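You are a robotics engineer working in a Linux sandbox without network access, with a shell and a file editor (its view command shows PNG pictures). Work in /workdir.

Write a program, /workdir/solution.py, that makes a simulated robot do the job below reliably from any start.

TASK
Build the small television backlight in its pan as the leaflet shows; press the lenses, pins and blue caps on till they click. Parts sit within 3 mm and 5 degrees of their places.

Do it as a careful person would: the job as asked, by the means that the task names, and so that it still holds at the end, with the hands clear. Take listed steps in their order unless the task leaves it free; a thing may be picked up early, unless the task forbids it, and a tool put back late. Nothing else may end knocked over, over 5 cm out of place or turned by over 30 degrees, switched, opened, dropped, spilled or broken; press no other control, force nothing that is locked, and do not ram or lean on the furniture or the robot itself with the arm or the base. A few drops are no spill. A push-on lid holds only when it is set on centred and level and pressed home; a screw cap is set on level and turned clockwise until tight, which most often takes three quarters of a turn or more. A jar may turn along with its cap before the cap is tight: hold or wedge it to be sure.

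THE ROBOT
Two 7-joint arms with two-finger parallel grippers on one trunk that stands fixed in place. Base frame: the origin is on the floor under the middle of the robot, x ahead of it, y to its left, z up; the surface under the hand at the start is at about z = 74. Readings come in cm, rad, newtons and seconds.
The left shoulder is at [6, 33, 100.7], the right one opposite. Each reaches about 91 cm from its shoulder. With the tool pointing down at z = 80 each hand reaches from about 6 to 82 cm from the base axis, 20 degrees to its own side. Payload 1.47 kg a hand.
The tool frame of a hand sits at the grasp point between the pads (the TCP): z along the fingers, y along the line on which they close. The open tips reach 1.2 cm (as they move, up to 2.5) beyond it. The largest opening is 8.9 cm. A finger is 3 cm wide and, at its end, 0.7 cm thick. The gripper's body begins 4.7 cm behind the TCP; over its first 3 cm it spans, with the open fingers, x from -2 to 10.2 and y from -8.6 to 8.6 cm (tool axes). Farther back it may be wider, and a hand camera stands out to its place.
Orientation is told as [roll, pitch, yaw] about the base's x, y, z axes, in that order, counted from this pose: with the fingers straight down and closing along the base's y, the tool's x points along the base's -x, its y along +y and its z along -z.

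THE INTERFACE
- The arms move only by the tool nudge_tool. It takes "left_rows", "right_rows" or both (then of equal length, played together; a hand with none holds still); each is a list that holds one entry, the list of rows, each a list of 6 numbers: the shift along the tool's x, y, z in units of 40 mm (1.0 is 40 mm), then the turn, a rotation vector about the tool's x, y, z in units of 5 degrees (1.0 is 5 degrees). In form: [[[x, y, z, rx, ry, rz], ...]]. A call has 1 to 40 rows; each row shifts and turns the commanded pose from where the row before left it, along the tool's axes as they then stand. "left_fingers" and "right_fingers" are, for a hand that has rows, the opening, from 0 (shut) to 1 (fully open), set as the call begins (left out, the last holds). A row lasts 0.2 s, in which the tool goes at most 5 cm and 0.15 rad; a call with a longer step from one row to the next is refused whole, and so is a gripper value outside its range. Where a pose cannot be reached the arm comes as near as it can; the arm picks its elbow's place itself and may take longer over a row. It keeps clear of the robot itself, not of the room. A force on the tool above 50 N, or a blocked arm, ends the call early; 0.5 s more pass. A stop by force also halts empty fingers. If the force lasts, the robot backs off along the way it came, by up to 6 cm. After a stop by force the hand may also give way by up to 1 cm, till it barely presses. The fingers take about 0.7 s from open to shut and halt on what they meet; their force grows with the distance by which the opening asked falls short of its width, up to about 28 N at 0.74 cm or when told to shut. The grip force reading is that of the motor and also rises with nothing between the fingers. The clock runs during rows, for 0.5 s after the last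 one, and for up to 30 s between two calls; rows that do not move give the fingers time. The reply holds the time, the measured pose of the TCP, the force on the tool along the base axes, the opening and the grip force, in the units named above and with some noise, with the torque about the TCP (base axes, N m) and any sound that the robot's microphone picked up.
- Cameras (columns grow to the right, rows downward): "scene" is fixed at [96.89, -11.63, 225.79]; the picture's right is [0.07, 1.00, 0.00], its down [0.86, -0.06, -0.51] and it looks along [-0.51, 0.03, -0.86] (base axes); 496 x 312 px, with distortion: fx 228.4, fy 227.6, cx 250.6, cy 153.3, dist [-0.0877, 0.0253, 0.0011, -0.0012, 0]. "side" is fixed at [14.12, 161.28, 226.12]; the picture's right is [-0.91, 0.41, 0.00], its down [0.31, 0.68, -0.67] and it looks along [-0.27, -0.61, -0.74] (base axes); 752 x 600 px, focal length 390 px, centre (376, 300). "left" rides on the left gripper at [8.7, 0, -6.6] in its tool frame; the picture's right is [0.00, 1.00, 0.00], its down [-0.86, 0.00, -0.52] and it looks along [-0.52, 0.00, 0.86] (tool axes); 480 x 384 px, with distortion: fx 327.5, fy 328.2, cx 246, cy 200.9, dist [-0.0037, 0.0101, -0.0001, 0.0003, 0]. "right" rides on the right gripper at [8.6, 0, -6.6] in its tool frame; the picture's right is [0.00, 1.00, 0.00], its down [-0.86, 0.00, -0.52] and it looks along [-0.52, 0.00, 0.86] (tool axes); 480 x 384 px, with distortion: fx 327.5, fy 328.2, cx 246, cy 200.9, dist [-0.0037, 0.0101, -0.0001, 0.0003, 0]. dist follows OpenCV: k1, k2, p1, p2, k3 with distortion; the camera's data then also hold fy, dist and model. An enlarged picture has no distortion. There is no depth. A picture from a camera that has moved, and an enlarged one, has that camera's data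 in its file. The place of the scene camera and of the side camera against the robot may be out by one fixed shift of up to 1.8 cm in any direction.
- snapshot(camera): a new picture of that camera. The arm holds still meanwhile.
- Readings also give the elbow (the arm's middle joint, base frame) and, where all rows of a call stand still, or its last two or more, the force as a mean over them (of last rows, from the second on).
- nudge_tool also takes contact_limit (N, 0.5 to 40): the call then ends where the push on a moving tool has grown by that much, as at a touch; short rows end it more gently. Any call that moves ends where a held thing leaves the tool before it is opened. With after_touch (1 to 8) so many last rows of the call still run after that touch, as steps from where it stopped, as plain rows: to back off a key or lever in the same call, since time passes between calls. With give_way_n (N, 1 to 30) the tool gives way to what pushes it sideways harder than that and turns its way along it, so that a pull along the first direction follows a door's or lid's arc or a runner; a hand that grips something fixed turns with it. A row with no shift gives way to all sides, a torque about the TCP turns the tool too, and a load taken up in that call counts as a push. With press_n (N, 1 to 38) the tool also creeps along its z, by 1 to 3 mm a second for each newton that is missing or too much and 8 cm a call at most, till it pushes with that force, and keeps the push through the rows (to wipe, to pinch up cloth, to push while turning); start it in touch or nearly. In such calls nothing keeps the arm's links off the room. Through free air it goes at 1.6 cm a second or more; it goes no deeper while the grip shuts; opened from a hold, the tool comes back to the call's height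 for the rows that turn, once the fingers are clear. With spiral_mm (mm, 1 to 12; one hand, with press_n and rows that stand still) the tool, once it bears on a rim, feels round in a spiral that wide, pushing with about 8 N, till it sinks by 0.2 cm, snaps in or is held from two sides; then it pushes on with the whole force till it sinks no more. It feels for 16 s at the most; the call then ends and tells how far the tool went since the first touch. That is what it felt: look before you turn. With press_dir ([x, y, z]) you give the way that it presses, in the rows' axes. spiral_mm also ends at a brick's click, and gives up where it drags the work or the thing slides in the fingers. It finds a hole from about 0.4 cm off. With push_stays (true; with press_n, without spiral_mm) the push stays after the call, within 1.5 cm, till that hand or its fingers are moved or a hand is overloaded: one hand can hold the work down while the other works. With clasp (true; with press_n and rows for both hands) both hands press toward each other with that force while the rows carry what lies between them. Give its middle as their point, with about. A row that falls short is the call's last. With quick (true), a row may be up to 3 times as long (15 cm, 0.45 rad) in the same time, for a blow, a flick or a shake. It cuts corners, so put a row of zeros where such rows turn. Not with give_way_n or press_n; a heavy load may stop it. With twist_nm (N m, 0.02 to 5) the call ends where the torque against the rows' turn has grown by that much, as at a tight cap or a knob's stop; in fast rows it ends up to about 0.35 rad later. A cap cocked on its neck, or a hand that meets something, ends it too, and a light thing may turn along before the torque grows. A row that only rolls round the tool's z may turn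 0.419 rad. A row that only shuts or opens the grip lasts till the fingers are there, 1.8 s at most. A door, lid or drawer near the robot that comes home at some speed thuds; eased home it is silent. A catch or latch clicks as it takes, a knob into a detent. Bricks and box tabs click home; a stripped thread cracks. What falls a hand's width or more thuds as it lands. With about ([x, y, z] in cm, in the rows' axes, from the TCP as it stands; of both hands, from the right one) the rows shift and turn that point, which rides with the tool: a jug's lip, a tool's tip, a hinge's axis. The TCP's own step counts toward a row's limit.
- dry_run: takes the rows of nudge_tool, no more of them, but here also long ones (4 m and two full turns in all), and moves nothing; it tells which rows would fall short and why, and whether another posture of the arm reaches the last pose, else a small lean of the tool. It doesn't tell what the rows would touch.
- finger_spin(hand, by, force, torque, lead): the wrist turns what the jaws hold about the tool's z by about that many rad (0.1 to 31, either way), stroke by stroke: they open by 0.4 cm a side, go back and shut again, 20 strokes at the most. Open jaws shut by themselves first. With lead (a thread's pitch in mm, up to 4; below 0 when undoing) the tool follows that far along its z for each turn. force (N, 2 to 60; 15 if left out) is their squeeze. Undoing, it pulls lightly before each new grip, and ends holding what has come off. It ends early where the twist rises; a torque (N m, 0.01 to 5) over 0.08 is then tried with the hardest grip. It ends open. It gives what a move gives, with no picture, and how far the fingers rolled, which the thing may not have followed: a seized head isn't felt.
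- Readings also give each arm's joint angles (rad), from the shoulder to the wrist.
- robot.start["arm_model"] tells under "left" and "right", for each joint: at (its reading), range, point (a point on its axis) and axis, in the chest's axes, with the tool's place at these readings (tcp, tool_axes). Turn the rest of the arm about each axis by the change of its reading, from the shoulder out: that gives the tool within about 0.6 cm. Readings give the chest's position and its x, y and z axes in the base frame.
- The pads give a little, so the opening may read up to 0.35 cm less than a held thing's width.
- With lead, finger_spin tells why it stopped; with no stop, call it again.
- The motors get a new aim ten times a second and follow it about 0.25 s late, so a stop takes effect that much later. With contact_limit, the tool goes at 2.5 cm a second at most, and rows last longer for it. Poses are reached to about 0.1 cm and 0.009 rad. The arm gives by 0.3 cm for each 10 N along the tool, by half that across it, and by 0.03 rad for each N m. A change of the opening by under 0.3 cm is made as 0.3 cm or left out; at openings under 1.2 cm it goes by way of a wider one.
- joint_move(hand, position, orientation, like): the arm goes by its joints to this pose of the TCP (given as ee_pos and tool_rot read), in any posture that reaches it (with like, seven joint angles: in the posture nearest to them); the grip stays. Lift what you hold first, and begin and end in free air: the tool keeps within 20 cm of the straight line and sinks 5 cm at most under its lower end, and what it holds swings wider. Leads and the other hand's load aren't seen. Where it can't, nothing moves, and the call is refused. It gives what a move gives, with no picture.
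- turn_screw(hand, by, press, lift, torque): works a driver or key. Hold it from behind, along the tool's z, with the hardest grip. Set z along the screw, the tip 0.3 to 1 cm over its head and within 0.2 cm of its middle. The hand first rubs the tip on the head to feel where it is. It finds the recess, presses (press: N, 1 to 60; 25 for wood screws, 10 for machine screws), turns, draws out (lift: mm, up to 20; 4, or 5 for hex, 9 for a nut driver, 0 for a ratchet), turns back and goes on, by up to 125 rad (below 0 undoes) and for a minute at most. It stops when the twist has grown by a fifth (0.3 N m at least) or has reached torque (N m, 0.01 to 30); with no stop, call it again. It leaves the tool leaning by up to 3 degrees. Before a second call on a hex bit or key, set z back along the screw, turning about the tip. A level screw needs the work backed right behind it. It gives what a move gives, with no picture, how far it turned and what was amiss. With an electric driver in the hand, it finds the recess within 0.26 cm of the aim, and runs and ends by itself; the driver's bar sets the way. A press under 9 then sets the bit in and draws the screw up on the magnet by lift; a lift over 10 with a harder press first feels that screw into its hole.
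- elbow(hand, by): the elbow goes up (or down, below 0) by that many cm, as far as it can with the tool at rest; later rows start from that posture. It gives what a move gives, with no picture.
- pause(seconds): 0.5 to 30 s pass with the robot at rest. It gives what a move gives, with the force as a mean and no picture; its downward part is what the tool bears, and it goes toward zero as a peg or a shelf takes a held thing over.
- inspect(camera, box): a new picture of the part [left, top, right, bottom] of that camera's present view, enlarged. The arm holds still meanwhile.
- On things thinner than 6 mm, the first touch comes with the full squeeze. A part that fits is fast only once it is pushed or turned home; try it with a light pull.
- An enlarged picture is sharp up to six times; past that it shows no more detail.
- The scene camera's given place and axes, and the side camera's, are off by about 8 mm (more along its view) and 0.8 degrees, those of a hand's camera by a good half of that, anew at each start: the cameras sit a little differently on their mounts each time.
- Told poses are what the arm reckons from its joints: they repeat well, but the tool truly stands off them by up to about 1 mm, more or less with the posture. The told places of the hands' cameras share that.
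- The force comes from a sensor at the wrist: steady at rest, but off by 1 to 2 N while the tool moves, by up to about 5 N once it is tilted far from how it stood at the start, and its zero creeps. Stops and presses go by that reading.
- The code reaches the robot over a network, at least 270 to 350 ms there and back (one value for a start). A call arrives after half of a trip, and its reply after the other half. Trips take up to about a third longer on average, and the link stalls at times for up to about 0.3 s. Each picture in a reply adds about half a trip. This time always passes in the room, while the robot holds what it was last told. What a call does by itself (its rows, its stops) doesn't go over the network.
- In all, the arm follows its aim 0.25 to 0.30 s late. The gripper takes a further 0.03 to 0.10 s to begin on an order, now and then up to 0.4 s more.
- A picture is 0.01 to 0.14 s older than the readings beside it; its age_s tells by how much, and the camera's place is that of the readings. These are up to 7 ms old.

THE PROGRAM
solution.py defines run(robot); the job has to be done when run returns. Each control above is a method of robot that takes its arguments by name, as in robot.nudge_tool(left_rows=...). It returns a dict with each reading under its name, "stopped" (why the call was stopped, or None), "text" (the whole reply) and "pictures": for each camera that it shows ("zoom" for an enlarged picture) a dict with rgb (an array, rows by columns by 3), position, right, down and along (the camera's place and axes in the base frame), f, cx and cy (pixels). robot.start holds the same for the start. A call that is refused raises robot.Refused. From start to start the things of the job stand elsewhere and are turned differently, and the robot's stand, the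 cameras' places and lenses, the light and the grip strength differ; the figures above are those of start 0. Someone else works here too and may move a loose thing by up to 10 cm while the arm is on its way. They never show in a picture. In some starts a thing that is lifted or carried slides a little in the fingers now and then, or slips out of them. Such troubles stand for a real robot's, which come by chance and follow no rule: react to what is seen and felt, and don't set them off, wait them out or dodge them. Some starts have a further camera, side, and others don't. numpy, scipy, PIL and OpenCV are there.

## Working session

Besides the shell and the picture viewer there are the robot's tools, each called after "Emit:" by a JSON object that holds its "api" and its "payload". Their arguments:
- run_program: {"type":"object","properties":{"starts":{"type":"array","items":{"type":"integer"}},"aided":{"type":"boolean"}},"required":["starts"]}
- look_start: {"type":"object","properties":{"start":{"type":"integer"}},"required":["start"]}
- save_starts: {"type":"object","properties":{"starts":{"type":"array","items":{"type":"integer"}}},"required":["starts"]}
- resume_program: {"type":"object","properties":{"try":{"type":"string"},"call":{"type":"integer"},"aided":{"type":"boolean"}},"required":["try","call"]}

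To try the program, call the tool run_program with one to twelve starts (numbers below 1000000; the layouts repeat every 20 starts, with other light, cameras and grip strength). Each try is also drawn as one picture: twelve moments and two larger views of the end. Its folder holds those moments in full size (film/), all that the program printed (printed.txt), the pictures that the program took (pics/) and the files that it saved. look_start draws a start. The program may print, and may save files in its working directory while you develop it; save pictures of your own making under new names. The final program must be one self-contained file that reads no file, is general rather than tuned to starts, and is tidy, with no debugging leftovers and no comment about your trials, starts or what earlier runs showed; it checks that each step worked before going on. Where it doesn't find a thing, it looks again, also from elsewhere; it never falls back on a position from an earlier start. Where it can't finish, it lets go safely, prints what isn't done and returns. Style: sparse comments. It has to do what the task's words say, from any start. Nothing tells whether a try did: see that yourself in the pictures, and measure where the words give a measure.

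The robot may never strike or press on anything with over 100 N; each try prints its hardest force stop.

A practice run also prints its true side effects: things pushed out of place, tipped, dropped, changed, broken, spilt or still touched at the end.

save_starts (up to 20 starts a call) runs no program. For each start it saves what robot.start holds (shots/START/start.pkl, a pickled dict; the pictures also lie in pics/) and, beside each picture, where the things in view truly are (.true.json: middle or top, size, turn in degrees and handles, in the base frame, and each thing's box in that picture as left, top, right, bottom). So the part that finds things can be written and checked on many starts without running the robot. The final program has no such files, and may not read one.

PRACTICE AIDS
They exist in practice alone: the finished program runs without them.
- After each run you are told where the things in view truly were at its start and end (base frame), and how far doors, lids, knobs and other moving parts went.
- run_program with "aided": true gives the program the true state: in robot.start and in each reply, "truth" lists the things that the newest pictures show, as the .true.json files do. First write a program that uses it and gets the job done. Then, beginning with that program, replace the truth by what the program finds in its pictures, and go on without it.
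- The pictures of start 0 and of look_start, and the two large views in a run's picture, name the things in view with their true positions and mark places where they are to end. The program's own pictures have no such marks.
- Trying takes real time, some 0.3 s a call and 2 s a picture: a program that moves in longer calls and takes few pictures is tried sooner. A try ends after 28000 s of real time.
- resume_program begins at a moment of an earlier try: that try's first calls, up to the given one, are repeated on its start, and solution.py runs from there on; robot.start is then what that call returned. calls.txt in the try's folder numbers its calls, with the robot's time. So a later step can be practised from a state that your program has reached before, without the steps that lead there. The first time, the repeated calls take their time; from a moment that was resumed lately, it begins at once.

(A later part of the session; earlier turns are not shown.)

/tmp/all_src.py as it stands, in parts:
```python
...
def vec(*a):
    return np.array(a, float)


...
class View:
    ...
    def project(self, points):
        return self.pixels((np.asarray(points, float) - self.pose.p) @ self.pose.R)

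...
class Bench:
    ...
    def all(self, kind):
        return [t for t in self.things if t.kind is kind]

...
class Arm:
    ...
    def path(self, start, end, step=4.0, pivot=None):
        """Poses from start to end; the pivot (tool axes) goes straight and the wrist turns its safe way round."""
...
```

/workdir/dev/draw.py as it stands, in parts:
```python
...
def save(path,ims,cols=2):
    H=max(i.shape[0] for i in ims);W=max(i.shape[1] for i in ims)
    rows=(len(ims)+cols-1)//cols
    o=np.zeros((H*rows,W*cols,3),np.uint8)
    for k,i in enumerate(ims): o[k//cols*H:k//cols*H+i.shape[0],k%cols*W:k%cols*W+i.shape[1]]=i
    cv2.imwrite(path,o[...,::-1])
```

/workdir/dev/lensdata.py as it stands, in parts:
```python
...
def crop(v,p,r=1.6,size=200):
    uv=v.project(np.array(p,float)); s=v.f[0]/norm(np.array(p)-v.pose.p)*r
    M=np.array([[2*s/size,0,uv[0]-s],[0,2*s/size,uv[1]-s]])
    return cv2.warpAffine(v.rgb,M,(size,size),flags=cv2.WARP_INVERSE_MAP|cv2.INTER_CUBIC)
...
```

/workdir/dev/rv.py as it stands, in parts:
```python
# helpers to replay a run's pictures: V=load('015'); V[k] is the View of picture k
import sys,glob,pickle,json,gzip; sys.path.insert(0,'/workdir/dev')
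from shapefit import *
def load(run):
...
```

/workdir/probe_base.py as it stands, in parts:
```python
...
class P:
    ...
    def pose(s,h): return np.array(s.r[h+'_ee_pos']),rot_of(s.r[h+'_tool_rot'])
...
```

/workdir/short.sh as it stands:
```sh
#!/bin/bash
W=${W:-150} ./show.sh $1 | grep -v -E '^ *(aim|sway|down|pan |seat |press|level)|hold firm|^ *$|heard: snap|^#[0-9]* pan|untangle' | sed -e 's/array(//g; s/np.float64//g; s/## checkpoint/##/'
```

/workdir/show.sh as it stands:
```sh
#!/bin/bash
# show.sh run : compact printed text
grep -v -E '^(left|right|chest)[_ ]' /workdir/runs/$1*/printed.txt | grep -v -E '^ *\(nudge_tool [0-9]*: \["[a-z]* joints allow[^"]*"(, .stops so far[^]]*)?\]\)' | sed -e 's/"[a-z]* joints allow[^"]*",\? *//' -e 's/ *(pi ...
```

View /workdir/out/m.png

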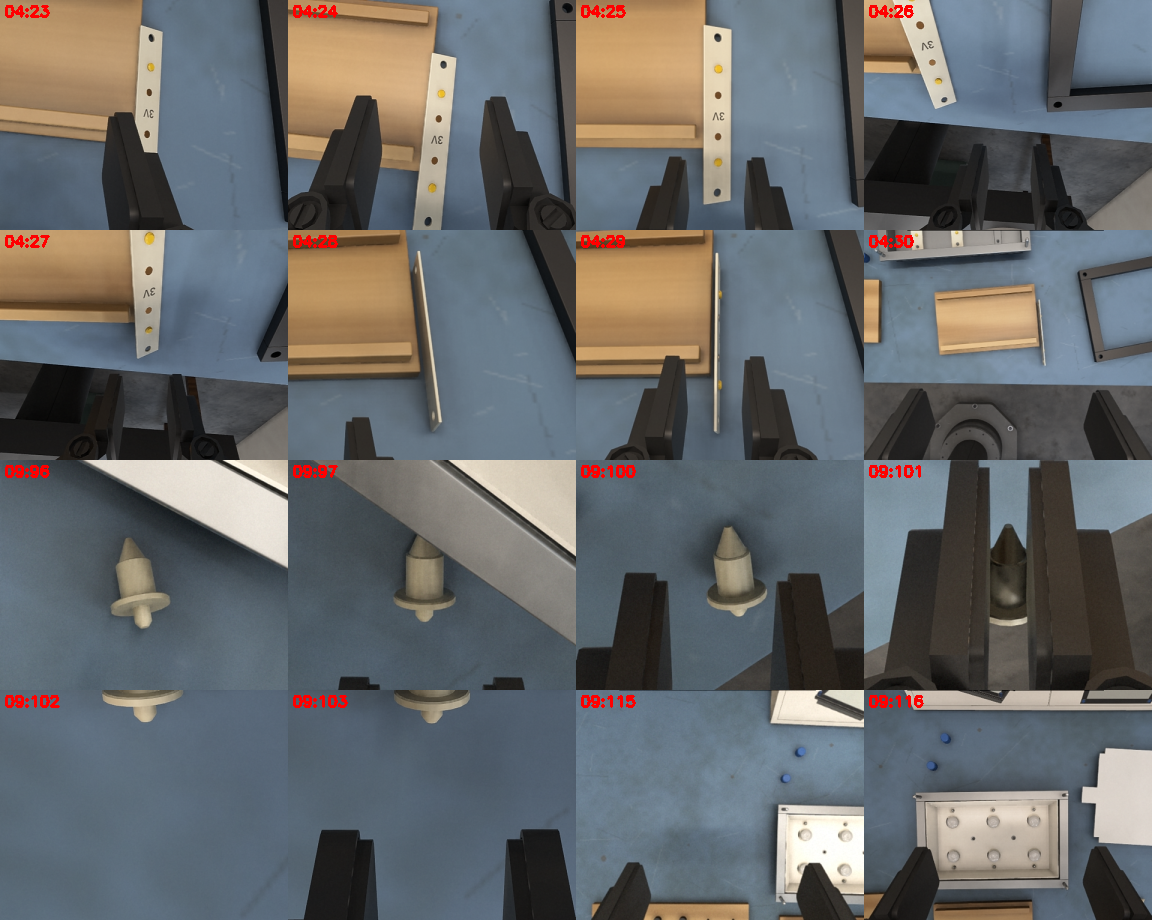

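```bash
cd /workdir; grep -c "leant" runs/0[23]*/printed.txt | grep -v ":0"; grep -h "leant" runs/0[23]*/printed.txt | cut -c1-120 | sed 's/[0-9]\+/N/g' | sort | uniq -c; sed -n 438,446p runs/031_start109/calls.txt | cut -c1-200; ls runs/031_start109 | head -8; cd dev; python3 - <<'EOF'
import gzip,pickle,numpy as np
np.set_printoptions(precision=2,suppress=True)
for n in (429,445):
    s=pickle.load(gzip.open(f'/workdir/runs/031_start109/state_{n}.pkl')); print(n,[a[5] for a in s['arms']],[a[2][0] for a in s['arms']])
print([(t[0],t[1][0].round(1)) for t in s['things'] if t[0] in('pin','frame','peg board','strip rest')])
for n in (651,668):
    s=pickle.load(gzip.open(f'/workdir/runs/031_start108/state_{n}.pkl')); print(n,[a[5] for a in s['arms']])
EOF
cd ..; W=200 ./show.sh 031_start108 | awk '/checkpoint 519/{p=1} p' | head -42
```

```text
runs/031_start109/printed.txt:4
runs/031_start110/printed.txt:4
      8          (nudge_tool N: ['the left forearm leant on something, up to N N'])
438 1053.8 s nudge_tool
439 1054.4 s inspect
440 1059.6 s nudge_tool
441 1060.9 s nudge_tool
442 1062.8 s nudge_tool
443 1067.3 s nudge_tool
444 1069.2 s nudge_tool
445 1071.3 s nudge_tool
446 1078.3 s nudge_tool
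calls.txt
cams.pkl
film
film.png
measured.pkl
pics
printed.txt
solution.py
429 [array([ 0.17,  0.42,  0.5 ,  2.06, -0.3 ,  0.72,  0.09]), array([-0.53,  0.11,  0.05,  2.04,  0.05,  0.73, -0.17])] [array([46.69,  1.79, 80.16]), array([ 54.91, -58.01,  94.92])]
445 [array([ 0.3 ,  1.59,  1.05,  1.08, -0.89, -0.05, -0.43]), array([-0.53,  0.11,  0.05,  2.04,  0.05,  0.73, -0.17])] [array([ 56.68, -32.68,  79.97]), array([ 54.91, -58.01,  94.92])]
[('peg board', array([56. , 14.4, 73.9])), ('strip rest', array([ 54.1, -11. ,  74. ])), ('frame', array([ 53.8, -58. ,  74. ])), ('pin', array([ 57.6, -33.7,  75.4]))]
651 [array([ 0.12,  1.13,  0.91,  1.16, -1.04,  0.81,  0.41]), array([-1.1 ,  0.14,  0.64,  2.04, -0.08,  0.73, -0.07])]
668 [array([ 0.28,  1.62,  1.1 ,  1.07, -1.08, -0.05, -0.3 ]), array([-1.1 ,  0.14,  0.64,  2.04, -0.08,  0.73, -0.07])]
## checkpoint 519 t 1083 done 13
#113 large .66 [ 61.51 -46.25 73.94] .58
 level .65 [ 61.52 -46.23 74. ]
 pick frame right fit .3 [ 66. -39.6 76.7] [ . -. .]
 short .05 False width 1.60 [.6 .9 .3]
#114 hold firm .54 [ .03 -.08 . ] -.2 loose .71 [-.36 .04 .18] [ 3.36 -6.49 .87]
#115 hold firm .63 [-.04 -.02 . ] -.53 loose .68 [-.2 -.05 .11] [ 3.25 -1.35 1.18]
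 pan .97 [ .25 -.1 -.01] .0 .0
 aim [92. 6. -3.] [-.01 -.06 -.02] [-.15 -.2 .07]
 sway 1.38 [-1.6 .4 4.3]
 down 1.19 [.6 .5 .1]
#116 hold firm .68 [.09 .34 . ] 1.13 loose .78 [.12 .29 .18] [-1.72 -1.61 -1.18]
#117 #118 pan found .76 [-.28 .16 .3 ] 90.43
#119 hold firm .67 [-.01 -.05 . ] .06 loose .76 [-.11 -.05 -.23] [3.01 .82 .76]
 pan .67 [ .05 -.17 .06] .0 .0
 aim [91. 8. -1.] [-.06 .02 -.06] [-.1 .24 -.06]
 sway 1.17 [ 1. 1. -.9]
 down .48 [1. 1. .]
#120 hold firm .67 [.02 .01 . ] .06 loose .75 [ .02 .1 -.26] [ .05 2.67 -.01]
#121 #122 pan found .69 [-.05 .21 .32] 90.45
#123 hold firm .71 [-.02 -. . ] -.16 loose .77 [-.11 -.01 -.04] [2.23 .07 .75]
 pan .86 [ .12 -.18 -.02] .0 .0
 aim [91. 8. -1.] [ .04 -.02 -.04] [ .08 .12 -.01]
 sway 1.32 [-.3 .9 -1. ]
 down .6 [-.2 .5 .1]
#124 hold firm .73 [-.02 -.02 . ] -.17 loose .78 [-.09 -.02 -.12] [2.1 .36 .68]
#125 #126 pan found .70 [-.08 .16 .28] 90.57
#127 hold firm .73 [.02 .02 . ] .19 loose .77 [-.05 .02 .08] [ 1.45 -.19 .2 ]
 pan .96 [ .11 -.15 -.02] .0 .0
 aim [91. 8. -1.] [ .02 .02 -.05] [-.04 .12 -.13]
 sway 1.22 [ .3 1.6 -.6]
 down .42 [.8 1.3 . ]
#128 hold firm .74 [-.01 -. . ] -.08 loose .79 [-.06 .01 -.17] [1.67 .71 .39]
#129 #130 pan found .78 [-.1 .13 .29] 90.56
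 set down [ 70.86 -50.86 76.92] [-60. 7.71 -1.44] .00
## checkpoint 590 t 1240 done 13
#131 large .73 [ 63. -50.65 74.09] .56
 level .7 [ 62.98 -50.65 74. ]
 pick frame right fit .4 [ 70.9 -51.3 76.7] [-60. -. .]
 short .06 False width 1.60 [.8 .7 2.1]
#132 hold firm .72 [. .06 . ] -.52 loose .73 [ .01 .08 -.18] [.85 .32 .57]
#133 hold firm .73 [ .05 -.04 . ] .16 loose .77 [ .04 -.01 .11] [ .56 -.13 -.15]
```

```bash
cd /workdir/dev; cat > /tmp/v.py <<'EOF'
import sys; sys.path.insert(0,'/workdir/dev')
from lensdata import *
V=load('031_start109'); ims=[]; p=vec(56.4,10.4,75.3)
for k in list(range(1,11))+list(range(112,139)):
    v=V[k]; uv=v.project(p)
    if (uv>0).all() and (uv<v.size).all() and (p-v.pose.p)@v.pose.axis>5:
        im=crop(v,p,5,190); cv2.putText(im,str(k),(2,14),0,.5,(255,0,0),1); ims.append(im)
save('/workdir/out/m.png',ims,6)
EOF
python3 /tmp/v.py; cd ..;  ./short.sh 031_start109 | awk '/done 3/{p=1} /done 10/{p=0} p' | grep -v "^ short\|^#.*round" | head -40
```

```text
## 138 t 277 done 3
 pick lens left fit 2.4 [59. 16.2 78.3] [-21. 15. -.]
## 160 t 319 done 4
 pick lens right fit 2.4 [53.8 16.8 78.3] [49. 15. .]
## 188 t 372 done 5
 pick lens right fit 2.7 [58.8 20.8 78.3] [49. 15. -.]
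 (nudge_tool 202: ['stopped in row 3 (right hand): the held thing left the tool; the commanded pose is now the measured one'])
lens: it slipped out of the fingers
#48 #49 #50 search lens [([ 64.7, -20.6, 75. ]), (.63))]
## 209 t 408 done 5
 pick lens right fit 2.4 [53.9 20.9 78.4] [49. 15. .]
## 229 t 470 done 6
 pick lens right fit 3.2 [58.6 24.5 78.4] [49. 25. .]
## 255 t 518 done 7
 pick lens right fit 2.8 [53.8 24.8 78.3] [49. 15. .]
## 276 t 556 done 8
lens: there is no room for the fingers
## 281 t 563 done 8
 drag lens right [ 64.68 -19.61 78.19] [ 26.68 10. -20. ] [ 68.54 -21.97 75.03] 0
 on it [-.03 .07 -.06] [ .7 .9 -.4]
 TRUE ([66.7, -19.6, 75.3], 0, -108.0)
lens: it isn't where it was seen
#70 #71 #72 search lens [([ 65.2, -21.6, 74.3]), .6)]
## 304 t 645 done 8
 TRUE ([65.3, -21.4, 75.0], 17, -121.0)
lens: there is no room for the fingers
## 308 t 678 done 8
 drag lens right [ 64.55 -21.23 78.24] [ 26.01 20. -10. ] [ 69.17 -21.56 75.11] 0
 on it [-.01 .03 -.17] [ .4 1.2 -.3]
 TRUE ([66.4, -21.3, 75.3], 72, -101.0)
lens: it isn't where it was seen
#77 #78 #79 search lens [([ 66.5, -21.3, 75.5]), (.64))]
## 326 t 748 done 8
 pick lens left shift 25.0 [ 66.2 -20.3 77.4] [-89. 46. -.]
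 set down [ 57.68 -30.48 77.29] [-30. 46.18 -.11] 72.20
## 345 t 833 done 8
 pick lens right turn 9.9 [ 58.8 -30.1 76.9] [60. -. .]
 set down [ 60.01 -32.49 76.49] [90. 70. -.] 19.99
## 364 t 880 done 8
 pick lens right fit 2.5 [ 60.5 -31.1 76.9] [-1. 15. .]
```

View /workdir/out/m.png

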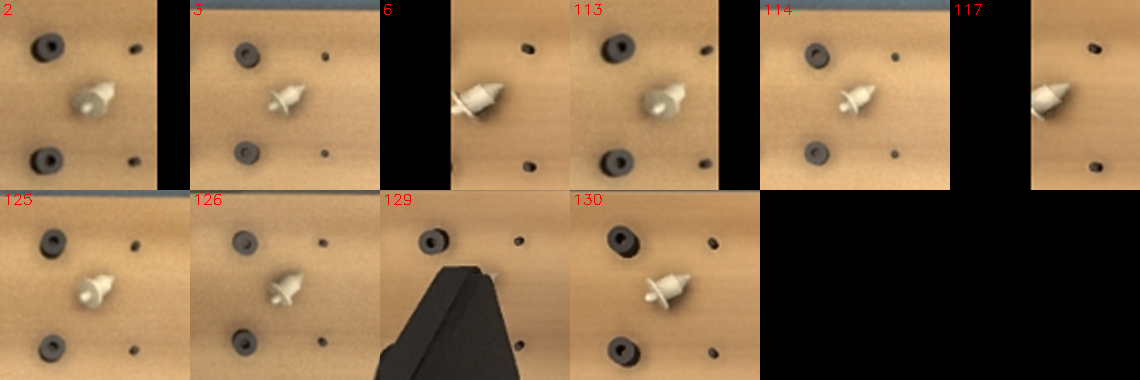

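```bash
cd /workdir && ls && wc -l src/*.py
```

```text
alltruth.txt
build.sh
dev
mk.sh
mont.py
out
pics
probe_base.py
runs
short.sh
shots
show.sh
solution.py
src
start0
tailx.sh
   114 src/10_geometry.py
    60 src/20_view.py
   186 src/22_edges.py
   124 src/24_parts.py
    77 src/25_heights.py
   342 src/26_survey.py
   124 src/28_bench.py
   272 src/30_hand.py
   429 src/34_grasps.py
   127 src/40_moves.py
   163 src/42_measure.py
   363 src/44_job.py
  2381 total
```

```bash
cd /workdir && cat src/44_job.py
```

```text
HOVER = 3.5
STEPS = (STRIP, LENS, REFLECTOR, PIN, DIFFUSER, FRAME, CAP)
TIME_LIMIT = 3000.0


class Job(Crew):
    def free_seats(self, kind):
        taken = [t.seat.p for t in self.bench.all(kind) if t.seat is not None]
        return [seat for seat in SEATS[kind][0] if all(norm(flat(seat.p - p)) > 1 for p in taken)]

    def plan(self, thing, seats, present=None, heights=None):
        return plan_pick(self.arms, heights or self.bench.heights(thing), thing, self.bench.pan.pose, seats, present)

    def install(self, kind):
        """Fits all the parts of a kind; returns whether they are in."""
        bench = self.bench
        for _ in range(8 + 5 * COUNTS[kind]):
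            if not self.free_seats(kind) or max(arm.reply["time"] for arm in self.arms) > TIME_LIMIT:
                break
            if not bench.loose(kind) and not self.search(kind):
                break
            thing = min(bench.loose(kind), key=lambda t: t.tries - 0.5 * t.pose.p[2] + 0.002 * norm(t.pose.p - bench.pan.pose.p))
            if thing.cramped:
                self.attempt(self.make_room, thing)
            self.attempt(self.fit_part, thing)
            self.checkpoint()  # DEV
        return not self.free_seats(kind)

    def attempt(self, step, thing):
        """Does a step with the thing; after a setback the hands are emptied and a lost part is looked for."""
        try:
            if thing in self.bench.things:
                step(thing)
        except (Setback, self.robot.Refused) as setback:
            print(f"{thing.kind.name}: {setback}")
            thing.tries += 1
            thing.cramped = isinstance(setback, Cramped)
            if isinstance(setback, Lost):
                lost = setback.thing
                self.bench.forget(lost)
                self.search(lost.kind, lost.middle if lost.measured or lost.lost_at is None else lost.lost_at)
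            elif self.busy and self.busy.load:
                self.attempt(self.put_back, self.busy.load)

    def fit_part(self, thing):
        """Takes the thing and fits it, or sets it down where it can be taken better."""
        kind, bench = thing.kind, self.bench
        arm = self.pick(thing, self.free_seats(kind))
        self.feel(arm)
        for again in range(4 * (arm.grasp.use != "turn")):
            choice = plan_seat(arm, bench.heights(thing), bench.pan.pose, kind, arm.hold, arm.width, self.free_seats(kind))
            if not choice:
                break
            target = self.sight(arm, *choice[1:])
            if self.push_home(arm, target):
                return self.leave(arm, choice[1] @ lying(0, 0, 0, choice[2]))
            if again and kind in (LENS, CAP) and arm.at(arm.hold.p)[2] < target.p[2] + 0.45:
                return self.tamp(arm, target, choice[1])
            arm.rise(2.0, 0.5)
            self.feel(arm)
            if kind is FRAME:
                self.find_pan(arm)
        self.set_down(arm)

    def move_aside(self, thing, spared=()):
        arm = self.pick(thing, [])
        self.feel(arm)
        self.set_down(arm, spared)

    def make_room(self, thing):
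        """Drags the thing out of its corner, or else moves away a loose part that is in the way."""
        bench, seats = self.bench, self.free_seats(thing.kind)
        thing.cramped = False
        if bench.pinning(thing) and thing.tries < 5:
            return self.move_aside(bench.pinning(thing), [thing])
        if self.plan(thing, seats):
            return
        drag = (thing.kind is STRIP or thing.kind.round) and plan_drag(self.arms, bench, thing, seats)
        if not drag or drag[0] > 40:
            for other in self.neighbours(thing):
                if self.plan(thing, seats, heights=bench.heights(thing, other)) and self.plan(other, []):
                    return self.move_aside(other, [thing])
        if drag:
            self.drag(thing, *drag[1:])

    def neighbours(self, thing):
        """The loose parts near the thing on which it doesn't rest, the nearest first."""
        bench, under = self.bench, thing.pose(thing.kind.underside)
        apart = lambda other: np.linalg.norm(other.pose(other.kind.underside) - thing.middle, axis=1).min()
        near = [t for kind in (STRIP, LENS, PIN, CAP, FRAME, REFLECTOR) for t in bench.loose(kind) if t is not thing and apart(t) < 8]
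        rises = {t: Heights(bench.level, [t]).at(under) for t in near}
        bears = lambda t: np.mean((rises[t] > bench.table) & (np.abs(rises[t] - under[:, 2]) < 0.3)) > 0.02
        return sorted([t for t in near if not bears(t)], key=apart)

    def drag(self, thing, steps, arm, tool, width):
        print("   drag", thing.kind.name, arm.side, tool.p, attitude(tool.R), steps[-1](thing.middle), round(steps[-1].yaw))  # DEV
        self.travel(arm, tool.shifted(HOVER * UP), width)
        if not arm.lower(HOVER - 0.8, 0.5, 4.0):
            arm.settle(tool.shifted(0.8 * UP), vec(0, 0, 2.5)[None], 0.08)
            arm.lower(*((1.05, 0.06, 1.5) if thing.kind.round else (1.4, 0.09, 2.0)))
        print("      on it", arm.at.p - tool.p, arm.force)  # DEV
        if thing.kind.round:
            arm.play([arm.goal.shifted(0.08 * arm.down)])
            arm.move(steps[-1] @ arm.goal, step=0.15, contact_limit=12.0)
        else:
            arm.press(4.0, 4)
            arm.press(4.0, 1, [step @ arm.goal for step in steps])
        arm.rise(HOVER, 0.7)
        thing.stops.append(thing.middle)
        thing.pose = steps[int(0.93 * len(steps))] @ thing.pose

    def clear_rim(self):
        """Moves the caps that the diffuser and the frame would put out of reach."""
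        bench = self.bench
        while bench.missing(CAP) > 0 and self.search(CAP):
            pass
        for _ in range(3):
            for cap in bench.loose(CAP):
                later = Heights(bench.ground, [t for t in bench.things if t is not cap and t.kind not in (DIFFUSER, FRAME)] + self.covers())
                beyond = np.abs(bench.pan.pose.inv()(cap.middle)[:2]) - (11.3, 7.3)
                if beyond.max() < 2.5 or not self.plan(cap, [], heights=later):
                    self.attempt(self.move_aside, cap)

    def covers(self):
        return [Thing(kind, self.bench.pan.pose @ SEATS[kind][0][0]) for kind in (DIFFUSER, FRAME)]

    def examine(self, arm, thing, hover, width):
        """Looks at the thing on the way to the hover pose and from it, or from where nothing hides it."""
        kind, poses, heights = thing.kind, [hover], self.bench.heights()
        if not thing.views and (kind.round or kind is STRIP):
            aside = unit(flat(hover.R[:, 1])) * np.sign(hover.R[:, 1] @ (arm.shoulder - hover.p))
            back = 0.12 * max(attitude(hover.R)[1] - 20, 0) * unit(flat(hover.R[:, 0]))
            poses.insert(0, hover.shifted(5.5 * aside + 2 * UP - back))
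        others = self.bench.heights(thing)
        for pose in open_views(arm, others, thing, poses) if kind.round else poses:
            self.travel(arm, pose.shifted(max(0.0, 0.8 - arm.clearance(heights, pose, width, width)) * UP), width)
            margin = 1.3 if thing.measured or thing.lost_at is None else 2.0
            thing.views = thing.views[-2:] + [arm.picture(thing.pose(kind.hull), margin)]
        found = remeasure(thing, others, 0.1 * (self.bench.failures(kind, thing.middle) == 1))
        if found is None:
            raise Lost(thing, "it isn't where it was seen")
        thing.pose, thing.measured = found, True

    def approach(self, thing, seats):
        """Looks closely at the thing till it is clear how to take it; returns the arm and the grasp."""
        plan, thing.views = self.plan(thing, seats), []
        for _ in range(4):
            if plan:
                arm, tool, width = plan[1], thing.pose @ plan[2].pose, plan[2].wide
            else:
                arm, width = self.nearest(thing.middle), 4.0
                tool = by_corner(thing.middle + 2 * UP, aim(arm.bearing(thing.middle), 42), 42, width)
            self.examine(arm, thing, tool.shifted(HOVER * UP), width)
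            plan = self.plan(thing, seats, (arm, tool))
            if not plan or self.bench.pinning(thing) and thing.tries < 4:
                raise Cramped("there is no room for the fingers")
            step = tool.inv() @ thing.pose @ plan[2].pose
            if plan[1] is arm and norm(step.p) < 3.2 and norm(rotvec_of(step.R)) < 0.45:
                break
        print("   pick", thing.kind.name, plan[1].side, plan[2].use, round(plan[0], 1), (thing.pose @ plan[2].pose).p.round(1), attitude((thing.pose @ plan[2].pose).R).round())  # DEV
        return plan[1:]

    def pick(self, thing, seats):
        """Takes the thing; returns the arm that has it."""
        arm, grasp = self.approach(thing, seats)
        tool, tips = thing.pose @ grasp.pose, vec(0, 0, 2.5)
        thing.missed.append(tool)
        self.travel(arm, tool.shifted(HOVER * UP), grasp.wide)
        short = lambda: arm.at(tips)[2] - tool(tips)[2]
        touched = arm.lower(HOVER - 0.7, 0.5, 4.0)
        if not touched:
            arm.settle(tool.shifted(0.7 * UP), tips[None], 0.12)
            touched = arm.lower(short() + 0.15 * grasp.thin, 0.09, 2.0)
            if not touched and short() > 0.06:
                touched = arm.lower(short(), 0.06, 2.0)
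            if grasp.thin and touched:
                arm.play([arm.goal.shifted(0.25 * arm.down)])
        if short() < grasp.give + 0.25:
            if touched:
                arm.grip(grasp.width - 0.1)
            arm.grip(0)
        print("      short %.2f %s width %.2f" % (short(), touched, arm.width), arm.force)  # DEV
        if abs(arm.width - grasp.width) > 0.45 + 0.5 * (grasp.use == "shift") * (arm.width > grasp.width) or arm.asked:
            arm.grip(max(grasp.wide, arm.width + 0.4))
            arm.rise(HOVER)
            if thing.pose.score < 0.62 and thing.kind.round and len(thing.missed) > 1:
                thing.measured = False
                raise Lost(thing, "the fingers don't find it")
            raise Setback("the fingers didn't close on it")
        arm.take(thing, grasp)
        if thing.kind is STRIP:
            self.draw_out(arm)
        arm.rise(2.0, 0.5)
        return arm

    def draw_out(self, arm):
        """Draws the gripped strip out from under whatever lies on it."""
        heights = self.bench.heights(arm.load)
        gap = lambda shift: arm.clearance(heights, arm.at.shifted(shift), arm.width, arm.width)
        for way in ways_out(heights, arm.load)[1]:
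            if min(gap(way / 2), gap(way)) > min(gap(0), 0) - 0.1:
                print("      draw out", way)  # DEV
                return arm.move(arm.goal.shifted(0.3 * UP), arm.goal.shifted(way + 0.3 * UP), step=0.4, contact_limit=10.0)

    def feel(self, arm, points=()):
        """Looks at how the load sits in the fingers; returns the view, which also shows the points."""
        arm.check_load()
        kind = arm.load.kind
        view = arm.picture(np.vstack([(arm.at @ arm.hold)(kind.hull), *points]), 0.9)
        arm.hold = measure_hold(view, kind, arm.hold)
        return view

    def sight(self, arm, seat, yaw):
        """Looks at the held part beside its seat; returns the pose in which it is to end."""
        kind, bench = arm.load.kind, self.bench
        for second in (False, True):
            target = bench.pan.pose @ seat @ lying(0, 0, 0, yaw)
            self.travel(arm, lookout(arm, bench.heights(arm.load), target))
            close = self.feel(arm, [target(kind.hull)])
            view = arm.picture() if kind.round or kind is STRIP else close
            for v in (view, close):
                shroud(v, kind, arm.at @ arm.hold)
            pan = measure_pan([view], bench, 0.0 if kind is FRAME else 1.0)
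            print("      pan %.2f" % pan.score, pan.p - bench.pan.pose.p, round(pan.yaw - bench.pan.pose.yaw, 2), round(angle(pan.axis, UP), 2))  # DEV
            near = norm(pan.p - bench.pan.pose.p) < 0.4
            if pan.score > (0.4 if second else 0.6 if near else 0.7):
                bench.move_pan(pan)
                break
            if not second:
                self.find_pan(arm)
        target = measure_seat(close, bench, kind, bench.pan.pose @ seat) @ lying(0, 0, 0, yaw)
        bench.move_pan(lying(*bench.pan.pose.p[:2], bench.table, bench.pan.pose.yaw))
        now = arm.goal.R @ arm.hold.R
        return Pose(target.p, upright(now[:, 2]).T @ now if kind.round else rot_z(target.yaw))

    def find_pan(self, arm):
        bench = self.bench
        built = Kind(PAN.name, landmarks(bench), [PAN.hull], RIM)
        views = []
        for distance, aside in ((28, 0), (34, 7)):
            self.cross(arm, arm.facing(bench.pan.pose.p + aside * EY, 0, 28, distance, -8))
            views.append(arm.picture())
            if arm.load:
                shroud(views[-1], arm.load.kind, arm.at @ arm.hold)
        others = [t.pose.p for t in bench.things if t.kind in (BOARD, REST, BLOCK)]
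        for pose in find_large(views, built, bench.table, others):
            print("      pan found %.2f" % pose.score, pose.p - bench.pan.pose.p, pose.yaw)  # DEV
            if pose.score > 0.62 and norm(pose.p - bench.pan.pose.p) < 12:
                bench.move_pan(lying(*pose.p[:2], bench.table, bench.pan.pose.yaw + wrap(pose.yaw - bench.pan.pose.yaw, 180)))

    def push_home(self, arm, target):
        """Lowers the held part onto its seat; returns whether it got there."""
        kind = arm.load.kind
        entry, drop = SEATS[kind][1:3]
        above = target.shifted((entry + 0.3) * UP) @ arm.hold.inv()
        arm.move(above.shifted((1.9 if kind is STRIP else 1.0) * UP), above, step=1.0)
        arm.settle(above, arm.hold(kind.hull), 0.06 if kind.round else 0.09)
        arm.check_load()
        print("      aim", attitude(above.R).round(), arm.at(arm.hold.p) - above(arm.hold.p), np.degrees(rotvec_of(arm.at.R @ above.R.T)))  # DEV
        height = lambda: arm.at(arm.hold.p)[2] - target.p[2]
        arm.clicked = False
        if kind.round:
            arm.lower(height() + 0.2, 0.1, 3.0)
            print("      down", round(height(), 2))  # DEV
            for astray in (height() > {LENS: 0.45, PIN: 0.38, CAP: 0.75}[kind], True):
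                if not arm.clicked:
                    if astray:
                        arm.circle(0.22)
                        print("      circled", round(height(), 2))  # DEV
                    arm.click()
                    print("      press", arm.clicked, arm.at(arm.hold.p) - target.p)  # DEV
            return arm.clicked
        if kind is not REFLECTOR:
            arm.lower(0.85, 0.04, 5.0, 0.1)
            print("      sway", round(height(), 2), arm.force)  # DEV
        arm.lower(height() + 0.2, 0.12, 4.0)
        print("      down", round(height(), 2), arm.force)  # DEV
        if kind is STRIP and height() > drop + 0.2:
            arm.circle(0.22)
            arm.lower(height() + 0.2, 0.12, 4.0)
            print("      circled", round(height(), 2), arm.force)  # DEV
        return height() < drop + 0.2

    def tamp(self, arm, target, seat):
        """Lets go of a part that is on its seat, and presses it home from above with the shut fingertips."""
        thing = arm.load
        arm.release(SEATS[thing.kind][3])
        arm.rise(HOVER, 0.7)
        thing.pose = target
        az, tilt, _ = attitude(arm.goal.R)
        tool = by_corner(target.p + rot_z(az) @ vec(-0.15, 0, thing.kind.hull[:, 2].max()), aim(az, max(tilt, 8)), 8, 0.0)
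        arm.move(tool.shifted(2.0 * UP), step=1.0, width=0)
        arm.move(tool.shifted(0.9 * UP), step=0.5)
        arm.settle(tool.shifted(0.9 * UP), vec(0, 0, 2.5)[None], 0.1)
        arm.lower(1.2, 0.1, 3.0)
        arm.click()
        print("      tamp", arm.clicked, arm.at.p - tool.p)  # DEV
        arm.rise(HOVER, 0.7)
        if not arm.clicked:
            raise Setback("it doesn't click")
        thing.seat = seat

    def leave(self, arm, seat):
        """Lets the part go and checks that it sits in its seat."""
        thing, kind, bench = arm.load, arm.load.kind, self.bench
        arm.release(SEATS[kind][3])
        arm.rise(HOVER)
        thing.pose = bench.pan.pose @ seat
        if not kind.round:
            if kind is not STRIP:
                self.cross(arm, arm.facing(thing.pose.p, 0, 28, 26, -3))
            view = arm.picture(thing.pose(kind.hull), 3.5)
            found = fit([view], kind.shape, thing.pose, (0.3, 0.3, 0.1, 1, 1, 1.5), (0.8, 0.4, 0.2, 0.1))
            shroud(view, kind, found)
            pan = measure_pan([view], bench)
            pan = pan if pan.score > 0.6 and kind in (STRIP, REFLECTOR) else bench.pan.pose
            misses = (pan.inv() @ found)(kind.hull[::2]) - seat(kind.hull[::2])
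            print("      seated %.2f pan %.2f" % (found.score, getattr(pan, "score", 0)), misses.round(2).tolist())  # DEV
            if found.score < 0.4:
                raise Lost(thing, "it isn't in its place")
            if np.abs(misses[:, :2]).max() > 0.45:
                thing.pose = found
                raise Setback("it doesn't sit right")
            if kind in (DIFFUSER, FRAME):
                bench.move_pan(lying(*found.p[:2], bench.table, found.yaw - seat.yaw))
        thing.seat = seat

    def set_down(self, arm, spared=()):
        bench = self.bench
        tool = plan_rest(arm, self.nearest(bench.pan.pose.p), bench, [*spared, *self.covers()])
        print("   set down", tool.p, attitude(tool.R), angle((tool @ arm.hold).axis, UP))  # DEV
        self.travel(arm, tool.shifted(2.0 * UP))
        arm.load.missed = []
        self.let_go(arm, 2.0)

    def put_back(self, thing):
        arm = self.busy
        back = self.cross(arm, arm.origin.shifted(2.0 * UP), margin=3.0)
        self.let_go(arm, 2.0 if back else arm.at.p[2] - self.bench.table)

    def let_go(self, arm, depth):
        """Lowers the load till it rests, and leaves it there."""
        arm.lower(depth - 0.5, 0.4, 4.0) or arm.lower(1.0, 0.06, 1.5)
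        arm.load.pose = fallen(arm.load.kind, arm.at @ arm.hold)
        arm.release(1.0)
        arm.rise(HOVER, 0.7)

    def build(self):
        """Does the steps in their order; returns the kinds that are not all in."""
        self.survey()
        for k, kind in enumerate(STEPS):
            if kind is DIFFUSER:
                self.clear_rim()
            if not self.bench.all(PAN) or not self.install(kind):
                return STEPS[k:]
        return ()


def run(robot):
    job = Job(robot)
    undone = job.build()
    job.park()
    print("Not done: " + ", ".join(kind.name for kind in undone) if undone else "The backlight is built.")
```

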